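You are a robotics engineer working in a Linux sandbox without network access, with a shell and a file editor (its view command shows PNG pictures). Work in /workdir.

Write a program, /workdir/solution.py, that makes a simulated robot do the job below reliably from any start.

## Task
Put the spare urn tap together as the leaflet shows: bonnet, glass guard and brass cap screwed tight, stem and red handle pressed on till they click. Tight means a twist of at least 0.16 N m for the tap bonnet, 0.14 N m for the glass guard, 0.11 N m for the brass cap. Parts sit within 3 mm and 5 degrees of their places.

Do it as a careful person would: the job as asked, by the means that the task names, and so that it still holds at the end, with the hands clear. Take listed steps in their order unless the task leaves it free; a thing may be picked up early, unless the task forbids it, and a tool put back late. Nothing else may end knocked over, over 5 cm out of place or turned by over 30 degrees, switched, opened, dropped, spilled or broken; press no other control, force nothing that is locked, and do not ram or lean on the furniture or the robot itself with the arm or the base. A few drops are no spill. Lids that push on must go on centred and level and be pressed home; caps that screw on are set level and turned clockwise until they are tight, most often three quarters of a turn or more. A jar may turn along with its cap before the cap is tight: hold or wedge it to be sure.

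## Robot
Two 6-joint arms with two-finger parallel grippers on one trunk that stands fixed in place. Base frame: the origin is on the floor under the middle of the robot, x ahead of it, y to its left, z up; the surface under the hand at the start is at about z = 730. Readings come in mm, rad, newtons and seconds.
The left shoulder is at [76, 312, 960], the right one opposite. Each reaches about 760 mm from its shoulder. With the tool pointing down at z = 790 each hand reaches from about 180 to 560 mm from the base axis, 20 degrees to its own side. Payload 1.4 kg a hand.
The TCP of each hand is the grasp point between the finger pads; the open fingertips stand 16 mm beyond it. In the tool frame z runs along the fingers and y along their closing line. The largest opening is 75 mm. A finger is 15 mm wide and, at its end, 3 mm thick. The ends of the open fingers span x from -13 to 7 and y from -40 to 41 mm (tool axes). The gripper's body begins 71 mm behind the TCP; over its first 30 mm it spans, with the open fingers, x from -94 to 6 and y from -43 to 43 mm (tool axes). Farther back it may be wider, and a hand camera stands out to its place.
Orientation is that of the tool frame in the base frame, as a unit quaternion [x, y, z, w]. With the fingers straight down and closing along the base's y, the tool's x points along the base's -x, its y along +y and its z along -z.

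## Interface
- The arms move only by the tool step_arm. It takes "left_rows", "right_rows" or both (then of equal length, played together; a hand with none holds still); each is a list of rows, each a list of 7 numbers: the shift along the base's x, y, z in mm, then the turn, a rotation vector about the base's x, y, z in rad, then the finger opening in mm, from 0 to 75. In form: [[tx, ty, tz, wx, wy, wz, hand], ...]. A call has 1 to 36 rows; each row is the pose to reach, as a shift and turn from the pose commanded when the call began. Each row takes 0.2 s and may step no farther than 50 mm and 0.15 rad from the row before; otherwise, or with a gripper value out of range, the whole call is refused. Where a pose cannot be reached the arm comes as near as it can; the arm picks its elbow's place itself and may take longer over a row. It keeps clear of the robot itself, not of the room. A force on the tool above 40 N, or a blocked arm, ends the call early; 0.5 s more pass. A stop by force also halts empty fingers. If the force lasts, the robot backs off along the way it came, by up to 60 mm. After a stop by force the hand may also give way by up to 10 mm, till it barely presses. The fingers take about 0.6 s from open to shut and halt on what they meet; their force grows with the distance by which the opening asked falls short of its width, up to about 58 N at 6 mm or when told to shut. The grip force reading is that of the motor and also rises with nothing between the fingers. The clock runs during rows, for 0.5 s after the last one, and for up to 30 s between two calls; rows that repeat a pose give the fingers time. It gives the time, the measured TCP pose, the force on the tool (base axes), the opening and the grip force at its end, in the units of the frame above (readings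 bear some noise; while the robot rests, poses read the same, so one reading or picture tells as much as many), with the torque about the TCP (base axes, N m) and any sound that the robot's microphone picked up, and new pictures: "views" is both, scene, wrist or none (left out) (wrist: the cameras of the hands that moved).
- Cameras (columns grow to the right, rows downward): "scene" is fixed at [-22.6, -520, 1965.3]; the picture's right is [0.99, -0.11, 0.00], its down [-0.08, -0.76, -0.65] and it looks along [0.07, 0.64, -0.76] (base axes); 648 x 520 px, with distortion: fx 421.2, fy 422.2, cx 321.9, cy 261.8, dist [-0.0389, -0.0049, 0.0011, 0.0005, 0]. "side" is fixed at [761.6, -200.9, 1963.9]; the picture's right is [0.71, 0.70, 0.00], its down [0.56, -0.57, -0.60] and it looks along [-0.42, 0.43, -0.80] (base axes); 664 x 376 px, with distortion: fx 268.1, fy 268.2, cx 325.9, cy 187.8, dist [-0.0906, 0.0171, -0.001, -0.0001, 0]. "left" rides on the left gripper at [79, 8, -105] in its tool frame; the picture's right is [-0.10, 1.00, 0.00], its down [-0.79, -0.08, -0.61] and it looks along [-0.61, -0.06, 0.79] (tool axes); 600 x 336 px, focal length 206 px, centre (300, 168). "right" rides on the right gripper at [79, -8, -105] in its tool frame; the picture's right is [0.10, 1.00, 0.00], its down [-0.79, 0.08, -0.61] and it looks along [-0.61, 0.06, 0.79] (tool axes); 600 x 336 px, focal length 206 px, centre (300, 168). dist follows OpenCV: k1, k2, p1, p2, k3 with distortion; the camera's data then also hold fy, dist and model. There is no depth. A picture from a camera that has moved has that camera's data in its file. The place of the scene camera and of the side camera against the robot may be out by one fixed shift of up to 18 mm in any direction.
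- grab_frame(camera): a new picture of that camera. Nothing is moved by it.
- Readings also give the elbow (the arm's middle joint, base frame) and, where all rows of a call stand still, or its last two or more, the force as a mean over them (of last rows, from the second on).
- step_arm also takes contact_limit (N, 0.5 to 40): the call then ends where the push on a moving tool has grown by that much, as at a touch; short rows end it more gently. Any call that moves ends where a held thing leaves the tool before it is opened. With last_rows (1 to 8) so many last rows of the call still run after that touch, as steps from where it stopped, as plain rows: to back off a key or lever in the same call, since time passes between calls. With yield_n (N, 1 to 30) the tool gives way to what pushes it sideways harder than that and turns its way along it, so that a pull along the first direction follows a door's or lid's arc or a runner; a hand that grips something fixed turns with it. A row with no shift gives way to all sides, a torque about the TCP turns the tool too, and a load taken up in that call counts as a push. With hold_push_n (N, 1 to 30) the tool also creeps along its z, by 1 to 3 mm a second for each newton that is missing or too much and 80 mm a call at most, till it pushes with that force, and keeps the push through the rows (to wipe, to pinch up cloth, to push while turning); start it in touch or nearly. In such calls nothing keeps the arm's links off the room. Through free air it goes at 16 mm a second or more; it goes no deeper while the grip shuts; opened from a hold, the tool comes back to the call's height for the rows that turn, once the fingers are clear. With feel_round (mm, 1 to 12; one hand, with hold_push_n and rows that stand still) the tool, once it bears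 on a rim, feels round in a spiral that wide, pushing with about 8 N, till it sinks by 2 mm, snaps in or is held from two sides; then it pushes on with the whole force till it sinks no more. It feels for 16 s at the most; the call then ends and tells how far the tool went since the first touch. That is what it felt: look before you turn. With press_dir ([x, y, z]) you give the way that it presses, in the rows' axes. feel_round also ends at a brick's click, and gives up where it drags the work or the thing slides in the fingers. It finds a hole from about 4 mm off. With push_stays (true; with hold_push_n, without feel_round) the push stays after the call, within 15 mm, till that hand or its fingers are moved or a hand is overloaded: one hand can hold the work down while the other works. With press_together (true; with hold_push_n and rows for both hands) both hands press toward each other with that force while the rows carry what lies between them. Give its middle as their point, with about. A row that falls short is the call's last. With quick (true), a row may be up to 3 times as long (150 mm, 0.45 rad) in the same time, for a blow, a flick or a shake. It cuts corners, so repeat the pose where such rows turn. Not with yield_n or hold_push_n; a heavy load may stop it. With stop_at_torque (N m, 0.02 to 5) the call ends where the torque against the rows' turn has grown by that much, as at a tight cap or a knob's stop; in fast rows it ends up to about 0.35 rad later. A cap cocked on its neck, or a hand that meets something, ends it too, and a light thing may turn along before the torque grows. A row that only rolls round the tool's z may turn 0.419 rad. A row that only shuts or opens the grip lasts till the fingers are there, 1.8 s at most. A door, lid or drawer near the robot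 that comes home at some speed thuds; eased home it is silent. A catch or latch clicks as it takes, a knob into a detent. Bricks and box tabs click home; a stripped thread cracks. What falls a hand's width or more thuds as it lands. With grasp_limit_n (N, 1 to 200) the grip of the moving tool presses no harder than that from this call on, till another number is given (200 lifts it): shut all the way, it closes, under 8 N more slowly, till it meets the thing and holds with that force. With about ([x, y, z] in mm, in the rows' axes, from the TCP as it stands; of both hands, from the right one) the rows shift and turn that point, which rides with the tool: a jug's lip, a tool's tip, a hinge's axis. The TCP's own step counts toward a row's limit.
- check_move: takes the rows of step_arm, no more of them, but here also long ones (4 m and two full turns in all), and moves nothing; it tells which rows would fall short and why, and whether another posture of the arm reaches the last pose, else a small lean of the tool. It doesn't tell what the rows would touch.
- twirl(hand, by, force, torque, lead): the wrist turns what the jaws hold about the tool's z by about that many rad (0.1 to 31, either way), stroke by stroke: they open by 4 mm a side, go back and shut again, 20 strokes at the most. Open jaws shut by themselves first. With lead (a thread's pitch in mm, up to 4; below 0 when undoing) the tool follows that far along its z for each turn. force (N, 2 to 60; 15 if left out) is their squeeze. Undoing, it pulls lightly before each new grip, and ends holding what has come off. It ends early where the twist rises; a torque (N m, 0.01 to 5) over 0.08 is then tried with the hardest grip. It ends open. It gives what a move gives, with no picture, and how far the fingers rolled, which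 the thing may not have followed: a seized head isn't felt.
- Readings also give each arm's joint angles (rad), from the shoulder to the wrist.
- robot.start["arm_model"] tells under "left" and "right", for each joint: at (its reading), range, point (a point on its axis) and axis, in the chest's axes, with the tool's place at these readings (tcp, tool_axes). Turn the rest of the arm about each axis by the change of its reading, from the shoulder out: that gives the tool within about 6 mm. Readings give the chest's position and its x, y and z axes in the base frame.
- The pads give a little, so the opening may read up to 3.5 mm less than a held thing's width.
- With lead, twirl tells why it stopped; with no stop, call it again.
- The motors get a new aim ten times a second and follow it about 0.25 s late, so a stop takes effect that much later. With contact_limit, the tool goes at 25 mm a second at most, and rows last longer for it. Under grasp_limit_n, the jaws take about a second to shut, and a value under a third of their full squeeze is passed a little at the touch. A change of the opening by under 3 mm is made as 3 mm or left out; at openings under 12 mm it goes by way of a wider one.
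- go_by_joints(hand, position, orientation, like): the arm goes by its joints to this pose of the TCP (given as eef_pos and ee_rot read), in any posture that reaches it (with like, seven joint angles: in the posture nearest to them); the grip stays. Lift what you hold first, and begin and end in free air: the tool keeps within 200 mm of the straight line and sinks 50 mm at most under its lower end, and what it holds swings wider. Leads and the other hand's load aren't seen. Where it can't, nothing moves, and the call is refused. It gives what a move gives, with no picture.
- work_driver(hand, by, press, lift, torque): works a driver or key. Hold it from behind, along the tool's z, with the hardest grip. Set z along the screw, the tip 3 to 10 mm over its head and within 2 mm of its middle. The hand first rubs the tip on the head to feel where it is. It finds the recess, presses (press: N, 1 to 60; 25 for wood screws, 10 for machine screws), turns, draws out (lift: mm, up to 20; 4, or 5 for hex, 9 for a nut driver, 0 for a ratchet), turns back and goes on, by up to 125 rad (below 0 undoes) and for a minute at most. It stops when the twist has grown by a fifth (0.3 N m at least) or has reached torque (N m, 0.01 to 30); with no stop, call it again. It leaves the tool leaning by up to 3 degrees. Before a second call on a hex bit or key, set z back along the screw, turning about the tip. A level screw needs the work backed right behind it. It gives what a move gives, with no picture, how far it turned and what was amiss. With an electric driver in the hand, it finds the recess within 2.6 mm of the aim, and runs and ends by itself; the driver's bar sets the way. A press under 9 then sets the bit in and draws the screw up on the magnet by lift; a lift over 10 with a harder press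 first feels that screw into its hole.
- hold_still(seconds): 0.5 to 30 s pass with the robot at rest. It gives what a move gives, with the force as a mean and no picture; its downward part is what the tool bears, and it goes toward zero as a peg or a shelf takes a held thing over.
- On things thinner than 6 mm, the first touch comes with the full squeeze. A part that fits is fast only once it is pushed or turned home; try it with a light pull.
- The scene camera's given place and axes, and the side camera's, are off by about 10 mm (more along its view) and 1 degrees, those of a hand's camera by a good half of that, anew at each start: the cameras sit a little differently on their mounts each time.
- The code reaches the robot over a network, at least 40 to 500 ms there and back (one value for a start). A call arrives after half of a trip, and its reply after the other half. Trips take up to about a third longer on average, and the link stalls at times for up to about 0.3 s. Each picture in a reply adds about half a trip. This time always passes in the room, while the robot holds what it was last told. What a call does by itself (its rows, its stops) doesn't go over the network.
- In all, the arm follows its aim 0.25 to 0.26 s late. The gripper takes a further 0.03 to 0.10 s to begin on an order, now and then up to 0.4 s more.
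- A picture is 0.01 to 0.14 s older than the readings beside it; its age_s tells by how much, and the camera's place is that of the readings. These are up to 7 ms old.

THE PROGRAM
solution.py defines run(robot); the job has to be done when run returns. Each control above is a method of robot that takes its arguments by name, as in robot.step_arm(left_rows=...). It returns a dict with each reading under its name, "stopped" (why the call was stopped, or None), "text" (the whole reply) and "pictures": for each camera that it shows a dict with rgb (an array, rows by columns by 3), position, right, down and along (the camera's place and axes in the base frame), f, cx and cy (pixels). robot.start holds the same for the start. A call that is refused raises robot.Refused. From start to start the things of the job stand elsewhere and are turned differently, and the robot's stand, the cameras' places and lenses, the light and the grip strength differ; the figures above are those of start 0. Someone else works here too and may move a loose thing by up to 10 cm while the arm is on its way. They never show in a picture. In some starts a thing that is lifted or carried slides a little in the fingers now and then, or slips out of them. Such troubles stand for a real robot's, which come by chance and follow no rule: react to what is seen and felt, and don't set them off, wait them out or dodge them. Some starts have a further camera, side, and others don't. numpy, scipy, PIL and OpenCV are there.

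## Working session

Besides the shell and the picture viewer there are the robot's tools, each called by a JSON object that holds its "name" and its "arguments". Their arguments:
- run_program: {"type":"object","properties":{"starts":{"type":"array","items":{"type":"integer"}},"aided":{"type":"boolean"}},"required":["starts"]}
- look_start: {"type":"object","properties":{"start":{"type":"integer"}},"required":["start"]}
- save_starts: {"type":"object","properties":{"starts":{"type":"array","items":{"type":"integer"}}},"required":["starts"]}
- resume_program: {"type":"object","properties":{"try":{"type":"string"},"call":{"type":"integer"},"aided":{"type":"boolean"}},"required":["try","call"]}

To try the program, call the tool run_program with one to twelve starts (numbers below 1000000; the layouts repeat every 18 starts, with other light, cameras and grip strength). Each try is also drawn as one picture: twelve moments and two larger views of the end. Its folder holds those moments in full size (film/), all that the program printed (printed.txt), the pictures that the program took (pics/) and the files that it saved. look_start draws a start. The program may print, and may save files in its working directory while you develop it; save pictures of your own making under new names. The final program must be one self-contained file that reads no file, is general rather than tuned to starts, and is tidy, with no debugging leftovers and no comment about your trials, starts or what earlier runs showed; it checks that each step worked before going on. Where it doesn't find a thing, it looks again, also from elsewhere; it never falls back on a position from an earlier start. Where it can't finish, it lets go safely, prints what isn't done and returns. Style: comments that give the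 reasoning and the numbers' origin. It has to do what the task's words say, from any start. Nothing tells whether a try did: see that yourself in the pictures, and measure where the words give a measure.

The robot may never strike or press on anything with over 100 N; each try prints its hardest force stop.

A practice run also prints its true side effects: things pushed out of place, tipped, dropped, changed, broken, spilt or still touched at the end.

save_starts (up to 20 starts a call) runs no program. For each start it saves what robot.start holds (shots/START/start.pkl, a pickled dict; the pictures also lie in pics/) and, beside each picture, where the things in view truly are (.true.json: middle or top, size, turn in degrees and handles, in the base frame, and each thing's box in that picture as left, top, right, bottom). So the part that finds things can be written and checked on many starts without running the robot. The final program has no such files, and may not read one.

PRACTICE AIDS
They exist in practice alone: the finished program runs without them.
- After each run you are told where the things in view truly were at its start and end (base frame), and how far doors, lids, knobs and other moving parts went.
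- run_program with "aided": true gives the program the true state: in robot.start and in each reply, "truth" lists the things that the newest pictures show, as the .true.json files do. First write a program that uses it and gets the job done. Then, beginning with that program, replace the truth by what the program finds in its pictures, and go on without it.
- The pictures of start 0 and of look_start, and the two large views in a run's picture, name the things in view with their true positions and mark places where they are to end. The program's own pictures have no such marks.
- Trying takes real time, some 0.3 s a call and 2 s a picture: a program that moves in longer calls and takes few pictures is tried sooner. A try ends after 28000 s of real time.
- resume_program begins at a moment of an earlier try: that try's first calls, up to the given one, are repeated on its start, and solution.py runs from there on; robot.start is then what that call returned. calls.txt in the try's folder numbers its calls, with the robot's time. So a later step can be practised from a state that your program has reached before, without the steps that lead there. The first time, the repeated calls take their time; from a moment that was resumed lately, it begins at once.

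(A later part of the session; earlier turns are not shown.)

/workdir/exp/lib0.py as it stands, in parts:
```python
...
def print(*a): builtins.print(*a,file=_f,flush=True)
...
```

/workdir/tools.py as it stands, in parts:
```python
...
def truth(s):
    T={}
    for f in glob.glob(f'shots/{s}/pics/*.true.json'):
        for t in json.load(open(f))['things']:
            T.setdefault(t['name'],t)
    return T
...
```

```bash
cd /workdir && cat src/f_arm.py src/g_bench.py exp/devlib.py exp/survey0.py
```

```text
# ----------------------------------------------------------------------------------------------
# An arm: where its tool truly is, and how to bring it somewhere
# ----------------------------------------------------------------------------------------------
class Trouble(Exception):
    """A step did not work."""


def read_pose(reply, side):
    return pose(reply[side + "_eef_pos"], Rotation.from_quat(reply[side + "_ee_rot"]).as_matrix())


def camera_pose(picture):
    axes = np.array([picture["right"], picture["down"], picture["along"]]).T
    return pose(picture["position"], Rotation.from_matrix(axes).as_matrix())


def line(A, B, step=25, swing_step=0.1):
    """Poses along the straight way from A to B, without A."""
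    twist = twist_to(A, B)
    count = int(max(norm(twist[:3]) / step, norm(twist[3:]) / swing_step) + 0.999) or 1
    return [moved(A, twist * k / count) for k in range(1, count + 1)]


class Arm:
    UNEVEN = spread(0.8, 0.15)  # what the error model leaves over, from posture to posture

    def __init__(self, bench, side):
        self.bench, self.world, self.side = bench, bench.world, side
        start = bench.robot.start
        self.sign = 1 if side == "left" else -1
        first, second = start["arm_model"][side]["point"][:2]
        self.chain = Chain(np.array(start["chest position"]) + [first[0], first[1], second[2]])
        self.aim = self.reading = read_pose(start, side)
        self.model = self.world.claim(self.chain.error_twists(self.reading).shape[1])
        self.rest = self.world.claim(6)
        self.world.fade(self.rest, 0, self.UNEVEN)
        self.ordered = 75.0
        self.note(start)
        self.camera = Thing(self.world, "camera", None)
        mount = self.T @ inv(self.reading) @ camera_pose(start["pictures"][side])
        self.camera.put(mount, spread([3.5, 3.5, 8], 0.35, mount[:3, :3]), self)

    def note(self, reply):
        reading = read_pose(reply, self.side)
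        twist = twist_to(self.reading, reading)
        kept = np.exp(-norm(twist[:3]) / 80 - norm(twist[3:]) / (25 * DEG))
        self.world.fade(self.rest, kept, np.sqrt(1 - kept ** 2) * self.UNEVEN)
        self.reading, self.errors = reading, self.chain.error_twists(reading)
        self.opening = reply[self.side + "_opening"]
        self.force = np.array(reply[self.side + "_force"])
        self.torque = np.array(reply[self.side + "_torque"])

    @property
    def T(self):
        mean = self.world.mean
        return moved(self.reading, self.errors @ mean[self.model] + mean[self.rest])

    @property
    def place(self):
        return self.T[:3, 3]

    @property
    def slopes(self):
        J = np.zeros((6, len(self.world.mean)))
        J[:, self.model], J[:, self.rest] = self.errors, np.eye(6)
        return J

    @property
    def shape(self):
        return gripper(round(2 * self.opening) / 2)

    @property
    def load(self):
        """The parts in this hand."""
        return [part for part in self.bench.parts.values() if part.holder is self]

    def reading_at(self, T):
        """What the arm will read when its tool is truly at T."""
        mean, reading = self.world.mean, T
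        for _ in range(3):
            error = self.chain.error_twists(reading) @ mean[self.model] + mean[self.rest]
            reading = moved(T, -error)
        return reading

    def room(self, T):
        return self.chain.room(self.chain.solve(self.reading_at(T)))

    def azimuth(self, point):
        return heading(point - self.chain.base)

    def play(self, aims, opening=None, **options):
        """Sends poses, in the terms of the readings, as rows. Returns the last reply."""
        self.ordered = self.ordered if opening is None else float(np.clip(opening, 0, 75))
        # 20 rows of 0.14 rad stay under half a turn, beyond which rotation vectors jump.
        while True:
            twists = [twist_to(self.aim, aim) for aim in aims[:36]]
            count = next((k for k, t in enumerate(twists) if norm(t[3:]) > 2), len(twists))
            rows = [[*map(float, twist), self.ordered] for twist in twists[:count]]
            reply = self.bench.call("step_arm", **{self.side + "_rows": rows}, **options)
            self.aim, aims = aims[count - 1], aims[count:]
            reply["short"] = self.side + " hand out of reach" in reply["text"]
            if reply["stopped"] or reply["short"] or "hold_push_n" in options:
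                self.aim = self.reading  # the robot has taken back the rest of the order
                return reply
            if not aims:
                return reply

    def grip(self, opening, force=200):
        self.play([self.aim], opening, grasp_limit_n=force)

    def sweep(self, A, B):
        """Poses from A to B with all joints turning evenly, without A."""
        first, last = self.chain.solve(np.array([A, B]), strict=False)
        for count in range(1, 200):
            way = [self.chain.forward(q)[0] for q in np.linspace(first, last, count + 1)]
            steps = np.array([twist_to(*pair) for pair in zip(way, way[1:])])
            if norm(steps[:, :3], axis=1).max() < 40 and norm(steps[:, 3:], axis=1).max() < 0.12:
                return way[1:-1] + [B]

    def slide(self, T, step=20, opening=None, **options):
        """Goes straight to the true pose T."""
        return self.play(line(self.aim, self.reading_at(T), step), opening, **options)

    def settle(self, T, within=0.6):
        """Takes out the 1 to 2 mm that the joints' friction leaves between order and tool."""
        for _ in range(5):
            error = twist_to(self.T, T)
            if norm(error[:3]) < within and norm(error[3:]) < 0.6 * DEG:
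                return
            self.play(line(self.aim, moved(self.aim, error)))

    def body(self, T):
        """Balls (x, y, z, radius) that cover the hand and the forearm."""
        joints = self.chain.forward(self.chain.solve(T, strict=False))[1]
        hand = [(-4, 0, 0, 30), (-25, 0, -40, 52), (-44, 0, -85, 62), (-44, 0, -150, 45),
                (75, 0, -110, 34), (30, 0, -110, 25)]
        return np.vstack([np.c_[carry(T, np.array(hand)[:, :3]), np.array(hand)[:, 3]],
                          np.c_[np.linspace(joints[2], joints[3], 5), [48] * 5]])

    def apart(self, T, bodies):
        """The least gap between this arm at T and the balls of the other."""
        mine = self.body(T)
        return (norm(mine[:, None, :3] - bodies[:, :3], axis=2) - mine[:, 3:] - bodies[:, 3]).min()

    def clearance(self, T, opening, things, load=()):
        """The least gap of the hand at T, and of its load, from the table and from things."""
        gap = np.inf
        for shape, place in [(bulk(round(opening)), T)] + [(p.shape, T @ p.local) for p in load]:
            corners = carry(place, shape.corners)
            gap = min(gap, corners[:, 2].min() - TABLE)
            low, high = corners.min(0) - 30, corners.max(0) + 30
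            for thing in things:
                points = carry(thing.T, thing.shape.skin)
                points = points[((points > low) & (points < high)).all(1)]
                if len(points):
                    gap = min(gap, shape.distance(carry(inv(place), points)).min(),
                              thing.shape.distance(carry(inv(thing.T), corners)).min())
        return gap

    def travel(self, T, opening=None):
        """Goes to the true pose T, rising as high on the way as it takes to touch nothing."""
        things, load, other = self.bench.obstacles(), self.load, self.bench.other(self)
        bodies = other.body(other.T)
        width = self.opening if opening is None else max(self.opening, opening)
        ends = [self.clearance(end, width, things, load) for end in (self.T, T)]
        best = None
        for rise in (0, 30, 60, 100, 150, 200):
            level = min(self.place[2], T[2, 3]) + rise
            A, B = (shifted(end, max(0, level - end[2, 3]) * Z) for end in (self.T, T))
            if rise and min(self.chain.room(self.chain.solve(np.array([A, B])))) < -0.2:
                continue
            middle = self.sweep(A, B)
            gap = min(min(self.clearance(P, width, things, load), self.apart(P, bodies) + 5)
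                      for P in [A] + middle)
            if best is None or gap > best[0] + 2:
                best = gap, A, B
            if gap > (18 if rise else min(18, min(ends) - 0.5)):
                break
        _, A, B = best
        A, B, goal = (self.reading_at(P) for P in (A, B, T))
        way = line(self.aim, A, 30) + self.sweep(A, B) + line(B, goal, 30)
        if self.play(way, opening)["stopped"]:
            raise Trouble(f"the {self.side} arm was stopped on its way")
        if norm(self.reading[:3, 3] - self.aim[:3, 3]) > 4:
            self.aim = self.reading
            self.slide(T)
# ----------------------------------------------------------------------------------------------
# The bench: looking, and finding things
# ----------------------------------------------------------------------------------------------
def on_table(shift, rotation):
    """The doubt of a thing that can only slide and turn on the table."""
    return spread([shift, shift, 0.2], np.array([0.02, 0.02, rotation]))


def spots(views, material, size, level, count, middle, extent):
    """The poses at which a patch of this colour and size, at this height, suits the views."""
    cell = np.clip(min(size) / 6, 2, 4)
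    xs, ys = (np.arange(-e, e, cell) + m for m, e in zip(middle, extent))
    grid = np.stack([*np.meshgrid(xs, ys), np.full((len(ys), len(xs)), level)], -1)
    votes, weights = 0, 0.4 if len(views) > 1 else 1e-3
    for view in views:
        coarse = view.open_to(grid[::2, ::2].reshape(-1, 3)).reshape(len(ys[::2]), -1)
        coarse = cv2.erode(coarse.astype(np.uint8), None)
        weight = np.kron(coarse, np.ones((2, 2)))[:len(ys), :len(xs)] * (
            200 / norm(grid - view.T[:3, 3], axis=2)) ** 2
        votes = votes + weight * (sample(view.likeness(material), view.project(grid)) - 0.2)
        weights = weights + weight
    half = int(np.hypot(*size) / 2 / cell) + 5
    u, v = np.meshgrid(*[np.arange(-half, half + 1) * cell] * 2)
    yaws = np.arange(0, 180, 180 if size[0] == size[1] else 7.5) * DEG
    scores = []
    for yaw in yaws:
        beyond = np.maximum(abs(u * np.cos(yaw) + v * np.sin(yaw)) - size[0] / 2,
                            abs(v * np.cos(yaw) - u * np.sin(yaw)) - size[1] / 2)
        inside, rim = beyond <= 0, (beyond > 2) & (beyond < 10)
        scores.append(cv2.filter2D(votes / weights, -1, inside / inside.sum() - rim / rim.sum() / 2,
                                   borderType=cv2.BORDER_CONSTANT))
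    scores, found = np.array(scores), []
    while len(found) < count and scores.max() > 0.1:
        k, row, column = np.unravel_index(scores.argmax(), scores.shape)
        found.append(pose(grid[row, column], turn(yaws[k] * Z)))
        scores[:, norm(grid - grid[row, column], axis=2) < max(0.6 * size[0], 15)] = 0
    return found


class Bench:
    AREA = (480, 0), (230, 500)  # middle and half size of the part of the table that is searched

    def __init__(self, robot):
        self.robot, self.world = robot, World()
        self.stand = Thing(self.world, "stand", STAND)
        self.boards = [Thing(self.world, "board", shape) for shape in BOARDS]
        self.parts = {name: Thing(self.world, name, shape) for name, shape in PARTS.items()}
        self.arms = [Arm(self, side) for side in ("left", "right")]
        self.views = []

    def call(self, control, **arguments):
        reply = getattr(self.robot, control)(**arguments)
        for arm in self.arms:
            arm.note(reply)
        return reply

    def other(self, arm):
        return self.arms[arm is self.arms[0]]

    def obstacles(self, *but):
        return [thing for thing in [self.stand, *self.boards, *self.parts.values()]
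                if thing.known and not isinstance(thing.holder, Arm) and thing not in but]

    def snap(self, arm):
        """A new picture. The filter goes on improving the poses of the last sixteen."""
        view = View(self.robot.grab_frame(camera=arm.side)["pictures"][arm.side], arm.camera.T)
        view.camera = self.views.pop(0).camera if len(self.views) == 16 else Thing(
            self.world, "view", None)
        view.camera.mark(arm.camera)
        other = self.other(arm)
        view.hands = [(arm.shape, inv(arm.camera.local)),
                      (bulk(round(other.opening)), inv(view.T) @ other.T)]
        self.views.append(view)
        return self.stage(view)

    def stage(self, view):
        """Brings a view's pose and screens up to date with the estimates."""
        view.T = view.camera.T
        view.screens = [(shape, view.T @ T) for shape, T in view.hands] + [
            (thing.shape, thing.T) for thing in [self.stand, *self.boards, *self.parts.values()]
            if thing.known]
        return view

    def sight(self, view, thing, least=0.4):
        """Learns from a thing's edges in a view, if they are where they can be."""
        depth = carry(inv(self.stage(view).T), thing.place)[2]
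        if not thing.known or depth < 40 or not view.within(
                view.project(thing.place), -view.f * thing.shape.radius / depth / 2):
            return Fit(thing.shape, [], thing.T, np.eye(6), reaches=())
        fit = self.world.fit(thing, view)
        fit.good = fit.support >= least and fit.seen >= 0.15
        if fit.good:
            self.world.learn(thing, view.camera, fit)
        return fit

    def look(self, arm):
        """A picture, with its pose set right by the stand and the boards in it."""
        view = self.snap(arm)
        fixtures = sorted([self.stand, *self.boards],
                          key=lambda thing: norm(thing.place - arm.place))
        view.fits = {thing: self.sight(view, thing) for thing in fixtures}
        return self.stage(view)

    def calibrate(self, arm):
        """Finds the camera's seat on the hand from the outline of the fingers."""
        view = self.snap(arm)
        self.views.pop()
        fingers = Thing(self.world, "fingers", Shape(finger_solids(arm.opening)))
        fingers.put(arm.T, spread(0.1, 0.02), arm)
        doubt = self.world.doubt(fingers, arm.camera)
        fits = []
        for depth in (-10, 0, 10):  # the seat is least sure along the line of sight
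            start = shifted(arm.T, view.T[:3, 2] * depth)
            view.screens = [(Shape([PALM]), start)]
            fits.append(Fit(fingers.shape, [view], arm.T, doubt, start,
                            (20, 14, 10, 7, 5, 3.1, 3.1, 3.1)))
        fit = max(fits, key=lambda f: f.support)
        if fit.support > 0.4:
            self.world.learn(fingers, arm.camera, fit)
        return fit

    def viewpoint(self, arm, point, distance, azimuth, tilt, roll=0.0, off=18 * DEG, aside=0.0):
        """The tool's pose for seeing a point just beyond the fingertips, which are 33 degrees
        off the tool's z as seen from the camera."""
        R = facing(azimuth, tilt, roll)
        sight = turn(-off * Y) @ [0, np.sin(aside), np.cos(aside)]
        return pose(point - R @ (distance * sight + arm.camera.local[:3, 3]), R)

    def find_fixture(self, view, thing, guesses):
        """Tries guesses of a fixture's pose, and learns from the one that fits best."""
        best, least = None, 0.45
        for guess in guesses:
            thing.put(pose([*guess[:2, 3], TABLE], guess[:3, :3]), on_table(0, 0))
            lean = self.world.doubt(thing, view.camera) * np.c_[[0, 0, 1, 1, 1, 0]]
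            fit = Fit(thing.shape, [view], thing.T, np.c_[on_table(8, 4), lean],
                      reaches=(12, 9, 7, 5, 4, 3, 2, 1.5, 1.5))
            if fit.support > least and fit.seen > 0.35:
                best, least = fit, fit.support
        thing.known = best is not None
        if thing.known:
            thing.put(pose([*best.T[:2, 3], TABLE], turn(heading(best.T[:3, 0]) * Z)),
                      on_table(40, 10))
            self.world.learn(thing, view.camera, best)
        self.stage(view)
        return thing.known

    def find_stand(self, view):
        guesses = [T @ pose(axes=turn(k * np.pi / 2 * Z)) for k in range(4)
                   for T in spots([view], "green", (140, 122), TABLE + 13, 1, *self.AREA)]
        return self.find_fixture(view, self.stand, guesses)

    def find_board(self, view, sign):
        """Finds the board on one side of the robot."""
        guesses = [pose(T[:3, 3], turn(wrap(heading(T[:3, 0]), np.pi) * Z))
                   for T in spots([view], "blue", (200, 160), TABLE + BOARD_TOP, 2, *self.AREA)
                   if T[1, 3] * sign > 0]
        return self.find_fixture(view, self.boards[sign < 0], guesses)

    def ground(self, point):
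        """The height of what a part at this point would rest on."""
        for fixture in [self.stand, *self.boards]:
            corners = fixture.shape.solids[0][1]
            if fixture.known and (abs(carry(inv(fixture.T), point)) < corners.max(0))[:2].all():
                return TABLE + corners[:, 2].max() + 0.2
        return TABLE

    def guesses(self, part, views, middle, extent, count):
        """Poses in which a part may stand or lie, going by the colours in some views."""
        shape, material = part.shape, part.shape.materials[0]
        length, width = np.ptp(shape.corners[:, 2]), np.ptp(shape.corners[:, 0])
        slim = 2 * np.median(norm(shape.skin[:, :2], axis=1))
        squat = bool(length < 2.2 * width)
        ways = []
        for T in spots(views, material, (slim, slim) if squat else (length, slim),
                       TABLE + 6 + width / 2, count, middle, extent):
            lying = [turn(a * Z) for a in np.arange(0, 360, 30) * DEG] if squat else [
                T[:3, :3], T[:3, :3] @ turn(np.pi * Z)]
            # The handle lies on its wide face, across which its x runs.
            ways += [(T, R @ turn(np.pi / 2 * Y) @ turn(np.pi / 2 * Z), width) for R in lying]
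        for T in spots(views, material, (slim, slim), TABLE + 6 + length / 2,
                       count if squat else 2, middle, extent):
            leans = [turn(20 * DEG * turn(a * Z) @ X) for a in np.arange(0, 360, 90) * DEG]
            ways += [(T, R, length) for R in [np.eye(3), turn(np.pi * X)] + leans * squat]
        poses = [pose([*T[:2, 3], self.ground(T[:3, 3]) + tall / 2], R) for T, R, tall in ways]
        return [T for T in poses if all(
            thing.shape.distance(carry(inv(thing.T), T[None, :3, 3]))[0] > 0
            for thing in self.obstacles(part))]

    def search(self, part, views, middle=AREA[0], extent=AREA[1], count=3):
        """Fits of a loose part in some views, best first."""
        part.known, was_known = False, part.known
        for view in views:
            self.stage(view)
        fits = []
        for guess in self.guesses(part, views, middle, extent, count):
            near = sorted((view for view in views if view.open_to(guess[None, :3, 3])[0]),
                          key=lambda view: norm(view.T[:3, 3] - guess[:3, 3]))[:3]
            doubt = spread(4, 12)
            fit = Fit(part.shape, near[:2], guess, doubt, reaches=(6, 4, 3), most=70)
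            fit.again = near, guess, doubt
            fits.append(fit)
        fits.sort(key=lambda fit: -fit.support)
        fits = [Fit(part.shape, *fit.again, fit.T, (4, 3, 2, 2, 1.5, 1.5), 150) for fit in fits[:8]]
        part.known = was_known
        return sorted((fit for fit in fits if fit.seen > 0.4), key=lambda fit: -fit.support)
# ---- development only: logging and truth
import pickle, builtins, traceback, time
_f=open('out.txt','a')
def say(*a): builtins.print(*a,file=_f,flush=True)
np.set_printoptions(suppress=True,precision=2,linewidth=200)
TRUTH={};CALLS=[];VIEWS=[]
NAMES={'seat':'silicone seat','stem':'tap stem','spring':'tap spring','bonnet':'tap bonnet','handle':'red tap handle','bush':'rubber bush','tube':'sight glass tube','guard':'glass guard','cap':'brass cap','stand':'tap service stand'}
class Spy:
    def __init__(s,robot):
        s.robot=robot;s.start=robot.start;s.Refused=robot.Refused;s.n=0;s.tr(robot.start)
    def tr(s,r):
        for t in r.get('truth',[]) or []: TRUTH[t['name']]=t
    def __getattr__(s,name):
        def f(**k):
            r=getattr(s.robot,name)(**k);s.tr(r);s.n+=1;s.last=r
            CALLS.append((name,k,r))
            if name!='grab_frame':
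                h=k.get('hand') or ('left' if 'left_rows' in k else 'right');rows=k.get(h+'_rows')
                opt={a:(np.round(b,2).tolist() if not isinstance(b,str) else b) for a,b in k.items() if not a.endswith('_rows') and a!='hand'}
                extra=[l for l in r['text'].split('\n') if l and not l.startswith(('left_','right_','time_s','chest'))]
                say(f'  #{s.n} t{r["time_s"]:.0f} {name[:4]} {h[0]}',(len(rows),np.round(rows[-1],1).tolist()) if rows else '',opt or '','p',np.array(r[h+'_eef_pos']),'F',np.array(r[h+'_force']),'T',np.array(r[h+'_torque']),'op',r[h+'_opening'],r[h+'_grasp_force'],r['stopped'] or '',extra or '')
            return r
        return f
def tru(n):
    t=TRUTH.get(NAMES[n]);return t and (t['centre'],t['yaw'],t['tilt'])
def show(T): return f'{T[:3,3].round(1)} z{T[:3,2].round(2)} yaw{heading(T[:3,0])/DEG:.1f}'
def dump(): pickle.dump(CALLS,open('log.pkl','wb'))
def keep(view,name,items=(),c=None,r=60,size=400):
    im=np.clip(255*(np.maximum(view.image,0)/1.35)**0.7,0,255).astype('uint8')[...,::-1].copy()
    if c is None: s=size/600*1.5;M=np.array([[-s,0,599*s],[0,-s,335*s]]);wh=(int(600*s),int(336*s))
    else:
        d=norm(c-view.T[:3,3]);s=size/2/(r*view.f/d);u=view.project(c);M=np.array([[-s,0,size/2+s*u[0]],[0,-s,size/2+s*u[1]]]);wh=(size,size)
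    o=cv2.warpAffine(im,M,wh,flags=cv2.INTER_CUBIC)
    for shape,T in items:
        e=Edges(shape,T,view,300)
        for uv,ou in zip(e.uv,e.outer):
            x,y=np.round(M@[uv[0],uv[1],1]).astype(int)
            if 0<=x<o.shape[1] and 0<=y<o.shape[0]: o[y:y+2,x:x+2]=(0,255,0) if ou else (255,0,255)
    cv2.putText(o,name,(3,14),0,0.5,(0,255,255),1);VIEWS.append(name);cv2.imwrite(f'v{len(VIEWS):03d}_{name}.jpg',o)
def run(robot):
    t0=time.time()
    try: main(Spy(robot))
    except Exception: say(traceback.format_exc());builtins.print(traceback.format_exc()[-600:])
    say('real',time.time()-t0);dump()
ALL=[]
_snap=Bench.snap
def _s(self,arm):
    v=_snap(self,arm);v.pic=self.robot.last['pictures'][arm.side];v.n=self.robot.n;v.truth=dict(TRUTH);v.side=arm.side;ALL.append(v);return v
Bench.snap=_s
def dumpviews(b,name='views.pkl',views=None):
    out=[]
    for v in views or ALL:
        if v in b.views: b.stage(v)
        out.append(dict(pic=v.pic,T=v.T,n=v.n,truth=v.truth,side=v.side,hands=[(s.solids,T) for s,T in v.hands],tag=getattr(v,'tag','')))
    pickle.dump(dict(views=out,stand=b.stand.T,boards=[t.T for t in b.boards]),open(name,'wb'))
def survey(b,pics=False):
    for a in b.arms:
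        H=pose([270,a.sign*380,930],facing(0))
        a.play(a.sweep(a.aim,H))
        f=b.calibrate(a);say('cal',f.support,a.camera.local[:3,3])
        a.grip(20);f=b.calibrate(a);say('cal',f.support,a.camera.local[:3,3])
    for a in b.arms:
        s=a.sign;bd=b.boards[s<0]
        for k in range(7):
            B,S=bd.place,b.stand.place
            pt,d,az,t=[((540,s*110,TABLE),400,-s*15,15),(B+[50,s*50,0],240,s*15,15),(B+[-50,s*50,0],240,s*10,-5),(B+[-50,-s*50,0],240,-s*10,-5),(B+[50,-s*50,0],240,-s*10,15),(S+[0,0,20],300,-s*35,15),(S+[0,0,40],240,-s*50,40)][k]
            T=b.viewpoint(a,np.array(pt),d,az*DEG,t*DEG)
            while a.room(T)<0.1: t+=5;T=b.viewpoint(a,np.array(pt),d,az*DEG,t*DEG)
            a.travel(T,75);v=b.look(a)
            if not bd.known: say('board',b.find_board(v,s))
            if not b.stand.known: say('stand',b.find_stand(v))
            say(a.side,k,'room',a.room(T).round(2),[(t.name,round(float(f.support),2),round(float(f.seen),2)) for t,f in v.fits.items()],show(b.stand.T),tru('stand'),twist_to(a.reading,a.T)*[1,1,1,57,57,57])
            if pics: keep(v,f'{a.side}{k}',[(t.shape,t.T) for t in [b.stand,*b.boards] if t.known])
        a.travel(pose([270,a.sign*380,930],facing(0)))
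```

```bash
cd /workdir && cat tools.py dev.py mont.py exp/offline.py exp/t_detect.py exp/t_show.py exp/e5.py; ls runs shots/0 start0/pics; cat start0/pics/000_scene.true.json 2>/dev/null | head -50
```

```text
import json,glob,pickle,numpy as np
def truth(s):
    T={}
    for f in glob.glob(f'shots/{s}/pics/*.true.json'):
        for t in json.load(open(f))['things']:
            T.setdefault(t['name'],t)
    return T
import cv2
def ray(p,u,v):
    K=np.array([[p['f'],0,p['cx']],[0,p.get('fy',p['f']),p['cy']],[0,0,1]])
    n=cv2.undistortPoints(np.array([[[u,v]]],float),K,np.array(p.get('dist',[0]*5),float))[0,0]
    return np.array(p['position']),n[0]*np.array(p['right'])+n[1]*np.array(p['down'])+np.array(p['along'])
def onz(p,u,v,z):
    o,d=ray(p,u,v); return o+d*(z-o[2])/d[2]
def start(s): return pickle.load(open(f'shots/{s}/start.pkl','rb'))
def log(d): return pickle.load(open(f'/workdir/runs/{d}/log.pkl','rb'))
def proj(p,X):
    X=np.atleast_2d(X)-p['position'];z=X@p['along']
    return np.stack([p['cx']+p['f']*(X@p['right'])/z,p['cy']+p['f']*(X@p['down'])/z],-1)
def crop(im,c,r,size,rot=True):
    s=size/(2*r);k=-s if rot else s
    M=np.array([[k,0,size/2-k*c[0]],[0,k,size/2-k*c[1]]])
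    return cv2.warpAffine(np.ascontiguousarray(im[...,::-1]),M,(size,size),flags=cv2.INTER_CUBIC),M
from mont import mont
np.set_printoptions(suppress=True,precision=2,linewidth=200)
# loads the src modules into one namespace for offline work
import glob,sys,os
sys.path.insert(0,'/workdir')
from tools import *
for _f in sorted(glob.glob('/workdir/src/[a-y]_*.py')): exec(compile(open(_f).read(),_f,'exec'))
def draw(view,items,c=None,r=None,size=400,gam=0.7):
    im=np.clip(255*(np.maximum(view.image,0)/1.35)**gam,0,255).astype('uint8')
    if c is None:
        s=size/600;M=np.array([[-s,0,599*s],[0,-s,335*s]]);o=cv2.warpAffine(im[...,::-1].copy(),M,(size,int(336*s)),flags=cv2.INTER_CUBIC)
    else:
        d=(c-view.T[:3,3])@view.T[:3,2];o,M=crop(im,view.project(c),r*view.f/d,size)
    for shape,T in items:
        e=Edges(shape,T,view,500)
        for uv,ou in zip(e.uv,e.outer):
            x,y=np.round(M@[uv[0],uv[1],1]).astype(int)
            if 0<=x<o.shape[1] and 0<=y<o.shape[0]: o[y:y+1+(size>=380),x:x+1+(size>=380)]=(0,255,0) if ou else (255,0,255)
    return o
def tool_of(r,h): return pose(r[h+'_eef_pos'],Rotation.from_quat(r[h+'_ee_rot']).as_matrix())
def cam_of(c): return pose(c['position'],Rotation.from_matrix(np.array([c['right'],c['down'],c['along']]).T).as_matrix())
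def mount_of(r,h): return inv(tool_of(r,h))@cam_of(r['pictures'][h])
def learn(build,th,sig,groups,reaches=(5,3,3,2,2,1.5,1.5,1.5),quiet=False):
    """build(th,arg)->solids ; groups: dicts views=[(view,arg)],prior,doubt,T"""
    keys=[k for k in th if sig.get(k,sig.get('*',0))>0];th0=dict(th);S=np.array([sig.get(k,sig.get('*',0)) for k in keys]);n=len(keys)
    for reach in reaches:
        cache={};A=np.diag(1/S**2);b=np.array([th0[k]-th[k] for k in keys])/S**2;back=[]
        for G in groups:
            K=np.linalg.inv(G['doubt']@G['doubt'].T+1e-9*np.eye(6));H=np.zeros((6+n,6+n));g=np.zeros(6+n);sup=[]
            for view,arg in G['views']:
                if arg not in cache:
                    so=build(th,arg);sh=Shape(so)
                    D=np.stack([(np.vstack([c for _,c in build({**th,k:th[k]+0.01},arg)])-sh.corners)/0.01 for k in keys],-1)
                    idx=norm(sh.ends[:,:,None]-sh.corners,axis=3).argmin(2);cache[arg]=sh,D,idx
                sh,D,idx=cache[arg];e=Edges(sh,G['T'],view,400,creases=reach<=3 and G.get('creases',True))
                if len(e.uv)<6: continue
                off,st=e.measure(reach);J=e.slopes(G['T'][:3,3]);P=carry(inv(G['T']),e.points)
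                d=sh.ends[:,1]-sh.ends[:,0];t=np.clip(((P[:,None]-sh.ends[:,0])*d).sum(2)/(d*d).sum(1),0,1)
                k=norm(sh.ends[:,0]+t[...,None]*d-P[:,None],axis=2).argmin(1);t=t[np.arange(len(k)),k][:,None,None]
                Js=np.einsum('ni,nik->nk',J[:,:3]@G['T'][:3,:3],D[idx[k,0]]*(1-t)+D[idx[k,1]]*t)
                q=(e.uv-view.centre)/view.f
                for nm,col in (('bias',e.outer*1.),('df',(q*e.normals).sum(1)),('k1',view.f*(q*q).sum(1)*(q*e.normals).sum(1))):
                    if nm in keys: Js[:,keys.index(nm)]=col;off=off-col*th[nm]
                J=np.c_[J,Js];w=st*min(1,e.step/6)/0.16/(1+(off/(0.6*reach))**2)**2
                H+=J.T@(J*w[:,None]);g+=J.T@(w*off);sup+=list((st*np.exp(-.5*off**2))[e.outer])
            G['sup']=np.mean(sup) if sup else 0;G['H']=H[:6,:6].copy()
            H[:6,:6]+=K;g[:6]+=K@twist_to(G['T'],G['prior']);Hi=np.linalg.inv(H[:6,:6])
            A+=H[6:,6:]-H[6:,:6]@Hi@H[:6,6:];b+=g[6:]-H[6:,:6]@Hi@g[:6];back.append((Hi,H[:6,6:],g[:6]))
        d=np.linalg.solve(A,b)
        for k,v in zip(keys,d): th[k]+=v
        for G,(Hi,B,g) in zip(groups,back): G['T']=moved(G['T'],Hi@(g-B@d))
    sd=np.sqrt(np.diag(np.linalg.inv(A)))
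    if not quiet: print(' '.join(f'{k}={th[k]:.2f}({s:.2f})' for k,s in zip(keys,sd)),'sup',np.percentile([G['sup'] for G in groups],[0,10,50,90]))
    return th
import sys,cv2,numpy as np
# usage: mont.py cols scale rot180 files...
def mont(ims,cols,out='/tmp/a.png'):
    h=max(i.shape[0] for i in ims);w=max(i.shape[1] for i in ims)
    ims=[cv2.copyMakeBorder(i,0,h-i.shape[0],0,w-i.shape[1],cv2.BORDER_CONSTANT) for i in ims]
    while len(ims)%cols: ims.append(ims[0]*0)
    cv2.imwrite(out,np.vstack([np.hstack(ims[i:i+cols]) for i in range(0,len(ims),cols)]))
if __name__=='__main__':
    cols=int(sys.argv[1]);sc=float(sys.argv[2]);rot=int(sys.argv[3]);ims=[]
    for f in sys.argv[4:]:
        im=cv2.imread(f)
        if rot: im=im[::-1,::-1].copy()
        im=cv2.resize(im,None,fx=sc,fy=sc,interpolation=cv2.INTER_CUBIC if sc>1 else cv2.INTER_AREA)
        cv2.putText(im,f.split('/')[-1][:-4],(3,12),0,0.4,(0,255,255),1);ims.append(im)
    mont(ims,cols)
exec(open('/workdir/dev.py').read())
NAMES={'seat':'silicone seat','stem':'tap stem','spring':'tap spring','bonnet':'tap bonnet','handle':'red tap handle','bush':'rubber bush','tube':'sight glass tube','guard':'glass guard','cap':'brass cap','stand':'tap service stand'}
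class Fake:
    def __init__(s,st): s.start=st
def load(d,name='views.pkl'):
    D=pickle.load(open(f'/workdir/runs/{d}/{name}','rb'));b=Bench(Fake(start(0)))
    b.stand.put(D['stand'],spread(.1,.01))
    for t,T in zip(b.boards,D['boards']): t.put(T,spread(.1,.01))
    vs=[];cache={}
    for e in D['views']:
        v=View(e['pic'],e['T']);v.camera=Thing(b.world,'view',None) if len(vs)<20 else type('C',(),{})()
        if len(vs)<20: v.camera.put(e['T'],spread(.4,.1))
        else: v.camera.T=e['T']
        v.hands=[]
        for so,T in e['hands']:
            k=(len(so),so[0][1].tobytes())
            if k not in cache: cache[k]=Shape(so)
            v.hands.append((cache[k],T))
        v.truth,v.side,v.n,v.tag=e['truth'],e['side'],e['n'],e['tag'];b.stage(v);vs.append(v)
    return b,vs
def offset(b,tr):
    t=tr[NAMES['stand']];return carry(b.stand.T,[0,3,46])-t['centre']
S7=[1,2,3,5,6,8,10,11,13,14,15,16]
exec(open('/workdir/exp/offline.py').read())
import time
names=sys.argv[2].split(',') if len(sys.argv)>2 else ['handle','bush','cap','bonnet','seat','stem','guard','tube','spring']
for s in (S7[int(sys.argv[1])::2]):
    b,vs=load(f'007_start{s}');tr=vs[-1].truth;off=offset(b,tr);o=f'{s:2d} ';t0=time.time();ims=[]
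    for n in names:
        p=b.parts[n];fits=b.search(p,vs);t=tr[NAMES[n]]
        if not fits: o+=f'| {n} NONE ';continue
        f=fits[0];e=norm(f.T[:3,3]-off-t['centre']);tilt=angle(f.T[:3,2],Z)/DEG
        alt=[g.support for g in fits if angle(g.T[:3,2],f.T[:3,2])>60*DEG or norm(g.T[:3,3]-f.T[:3,3])>8]
        o+=f'| {n} {f.support:.2f}/{max(alt+[0]):.2f} '+(f'E{e:.0f} ' if e>3.5 else '')+(f'T{tilt:.0f}:{t["tilt"]} ' if abs(tilt-t['tilt'])>7 else '')
        if f.support>0.3: p.put(f.T,spread(2,5))
    print(o,f'{time.time()-t0:.0f}s',flush=True)
exec(open('/workdir/exp/offline.py').read())
n=sys.argv[1];rows=[]
for s in S7:
    b,vs=load(f'007_start{s}');tr=vs[-1].truth;c=tr[NAMES[n]]['centre']+offset(b,tr);p=b.parts[n]
    near=sorted((v for v in vs if v.open_to(c[None])[0]),key=lambda v:norm(v.T[:3,3]-c))[:2]
    for v in near:
        a=draw(v,[],c,p.shape.radius*1.5+8,170);L=v.likeness(p.shape.materials[0]);d=(c-v.T[:3,3])@v.T[:3,2]
        m=crop(np.dstack([L*255]*3).astype('uint8'),v.project(c),(p.shape.radius*1.5+8)*v.f/d,170)[0]
        cv2.putText(m,str(s),(2,12),0,.45,(0,255,255));rows+=[a,m]
mont(rows,8,f'/tmp/{n}.png')
def main(robot):
    b=Bench(robot);survey(b)
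    a,o=b.arms
    for t in (50,65,88):
        T=pose([420,-60 if 0 else 420,900],facing(15*DEG,t*DEG))
        a.travel(T,40);low=carry(T,bulk(40).corners)[:,2].min()
        T=shifted(T,Z*(TABLE+12-low));a.slide(T)
        r=a.slide(shifted(T,-Z*45),step=3,contact_limit=6);say('tilt',t,'lowest model point',carry(a.T,bulk(40).corners)[:,2].min()-TABLE,'camera z',a.camera.place[2]-TABLE,'tcp',a.place[2]-TABLE)
        a.slide(shifted(T,Z*40));say('after',twist_to(a.aim,a.reading))
        a.travel(pose([420,420,900],facing(15*DEG,t*DEG)))
    P=carry(b.stand.T,[0,19.2,74])
    o.travel(b.viewpoint(o,P-Z*30,260,50*DEG,35*DEG));b.look(o)
    T=pose(P,facing(-70*DEG,25*DEG));say('room',a.room(T),a.clearance(T,50,b.obstacles()))
    T=pose(P,facing(0*DEG,25*DEG));say('room',a.room(T),a.clearance(T,50,b.obstacles()))
    T=pose(carry(b.stand.T,[0,19.2,77]),facing(-30*DEG,25*DEG));say('room',a.room(T),a.clearance(T,44,b.obstacles()))
    a.travel(shifted(T,Z*50),44);b.look(a);a.slide(T);a.settle(T);keep(b.look(a),'at',[(STAND,b.stand.T)]);a.grip(0)
    keep(b.snap(o),'grip',[(STAND,b.stand.T),(a.shape,a.T)],P,120)
    base=a.aim
    for k in range(1,9):
        a.play([shifted(base,Z*3*k)]*3);v=b.snap(o);say(tru('stand'),a.reading[2,3]-base[2,3])
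        if a.force[2]<-24: break
    keep(v,'lift',[(STAND,b.stand.T)],P,120)
    a.play([shifted(base,Z*9)]*3);base=a.aim
    for k in range(1,13):
        a.play(line(a.aim,shifted(base,-X*12*k),6));v=b.snap(o);say(tru('stand'),twist_to(a.aim,a.reading))
    keep(v,'drag')
    a.play([shifted(a.reading,0*Z)]);a.grip(60);a.slide(shifted(a.T,Z*80));b.snap(o)
runs:
002_start0
003_start0
003_start13
003_start2
003_start4
003_start7
003_start9
004_start0
005_start0
006_start0
007_start1
007_start10
007_start11
007_start13
007_start14
007_start15
007_start16
007_start2
007_start3
007_start5
007_start6
007_start8

shots/0:
pics
start.pkl

start0/pics:
000_left.json
000_left.png
000_right.json
000_right.png
000_scene.json
000_scene.png
000_side.json
000_side.png
```

View /workdir/start0/pics/000_scene.png

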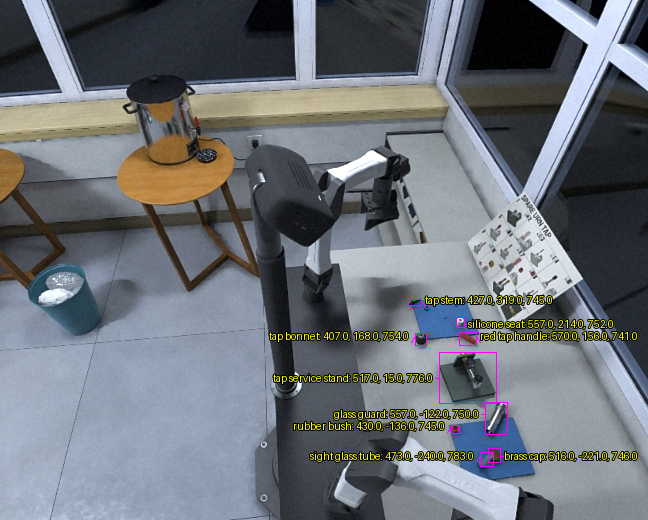

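```bash
cd /workdir && python3 - <<'E'
from tools import *
import json
for s in range(18):
    T=truth(s)
    if s==0:
        for k,t in T.items(): print({a:b for a,b in t.items() if a not in('box',)})
    st=T['tap service stand']
    print(s,st['centre'],st['yaw'])
E
ls runs/007_start1 runs/006_start0 runs/006_start0/film | head -60
```

```text
{'name': 'tap service stand', 'centre': [517.0, 15.0, 776.0], 'size': [140.0, 128.0, 92.0], 'yaw': 4.0, 'tilt': 0, 'foot_top_z': [730.0, 822.0]}
{'name': 'silicone seat', 'centre': [557.0, 214.0, 752.0], 'size': [21.0, 21.0, 28.0], 'yaw': 139.0, 'tilt': 0, 'foot_top_z': [738.0, 766.0]}
{'name': 'tap spring', 'centre': [608.0, 313.0, 746.0], 'size': [14.0, 14.0, 16.0], 'yaw': 50.0, 'tilt': 0, 'foot_top_z': [738.0, 754.0]}
{'name': 'rubber bush', 'centre': [430.0, -136.0, 745.0], 'size': [20.0, 20.0, 14.0], 'yaw': 41.0, 'tilt': 0, 'foot_top_z': [738.0, 752.0]}
{'name': 'sight glass tube', 'centre': [473.0, -240.0, 783.0], 'size': [13.0, 13.0, 90.0], 'yaw': -90.0, 'tilt': 0, 'foot_top_z': [738.0, 828.0]}
{'name': 'tap stem', 'centre': [427.0, 319.0, 745.0], 'size': [16.0, 16.0, 57.0], 'yaw': 25.0, 'tilt': 97, 'foot_top_z': [734.0, 756.0]}
{'name': 'tap bonnet', 'centre': [407.0, 168.0, 754.0], 'size': [36.0, 36.0, 40.0], 'yaw': 125.0, 'tilt': 15, 'foot_top_z': [730.0, 778.0]}
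{'name': 'red tap handle', 'centre': [570.0, 156.0, 741.0], 'size': [18.0, 16.0, 56.0], 'yaw': -134.0, 'tilt': 84, 'foot_top_z': [729.0, 753.0]}
{'name': 'glass guard', 'centre': [557.0, -122.0, 750.0], 'size': [31.0, 31.0, 97.0], 'yaw': -45.0, 'tilt': 90, 'foot_top_z': [735.0, 766.0]}
{'name': 'brass cap', 'centre': [516.0, -221.0, 746.0], 'size': [32.0, 32.0, 16.0], 'yaw': 33.0, 'tilt': 0, 'foot_top_z': [738.0, 754.0]}
0 [517.0, 15.0, 776.0] 4.0
1 [549.0, 43.0, 776.0] 113.0
2 [511.0, -40.0, 776.0] -180.0
3 [511.0, 105.0, 776.0] 24.0
4 [564.0, -69.0, 776.0] 175.0
5 [514.0, 127.0, 776.0] 130.0
6 [532.0, -25.0, 776.0] -97.0
7 [553.0, 37.0, 776.0] 54.0
8 [516.0, 39.0, 776.0] -2.0
9 [609.0, 86.0, 776.0] 167.0
10 [537.0, 27.0, 776.0] 32.0
11 [566.0, -42.0, 776.0] -32.0
12 [512.0, 83.0, 776.0] -109.0
13 [479.0, 35.0, 776.0] -157.0
14 [535.0, -2.0, 776.0] -146.0
15 [541.0, -78.0, 776.0] -125.0
16 [514.0, 47.0, 776.0] -119.0
17 [540.0, -18.0, 776.0] -179.0
runs/006_start0:
calls.txt
film
film.png
log.pkl
out.txt
pics
printed.txt
solution.py
v001_at.jpg
v002_grip.jpg
v003_lift.jpg
v004_drag.jpg

runs/006_start0/film:
00_0s.png
01_13s.png
02_28s.png
03_42s.png
04_57s.png
05_70s.png
06_90s.png
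07_105s.png
08_118s.png
09_132s.png
10_148s.png
11_157s.png

runs/007_start1:
calls.txt
film
film.png
log.pkl
out.txt
pics
printed.txt
solution.py
views.pkl
```

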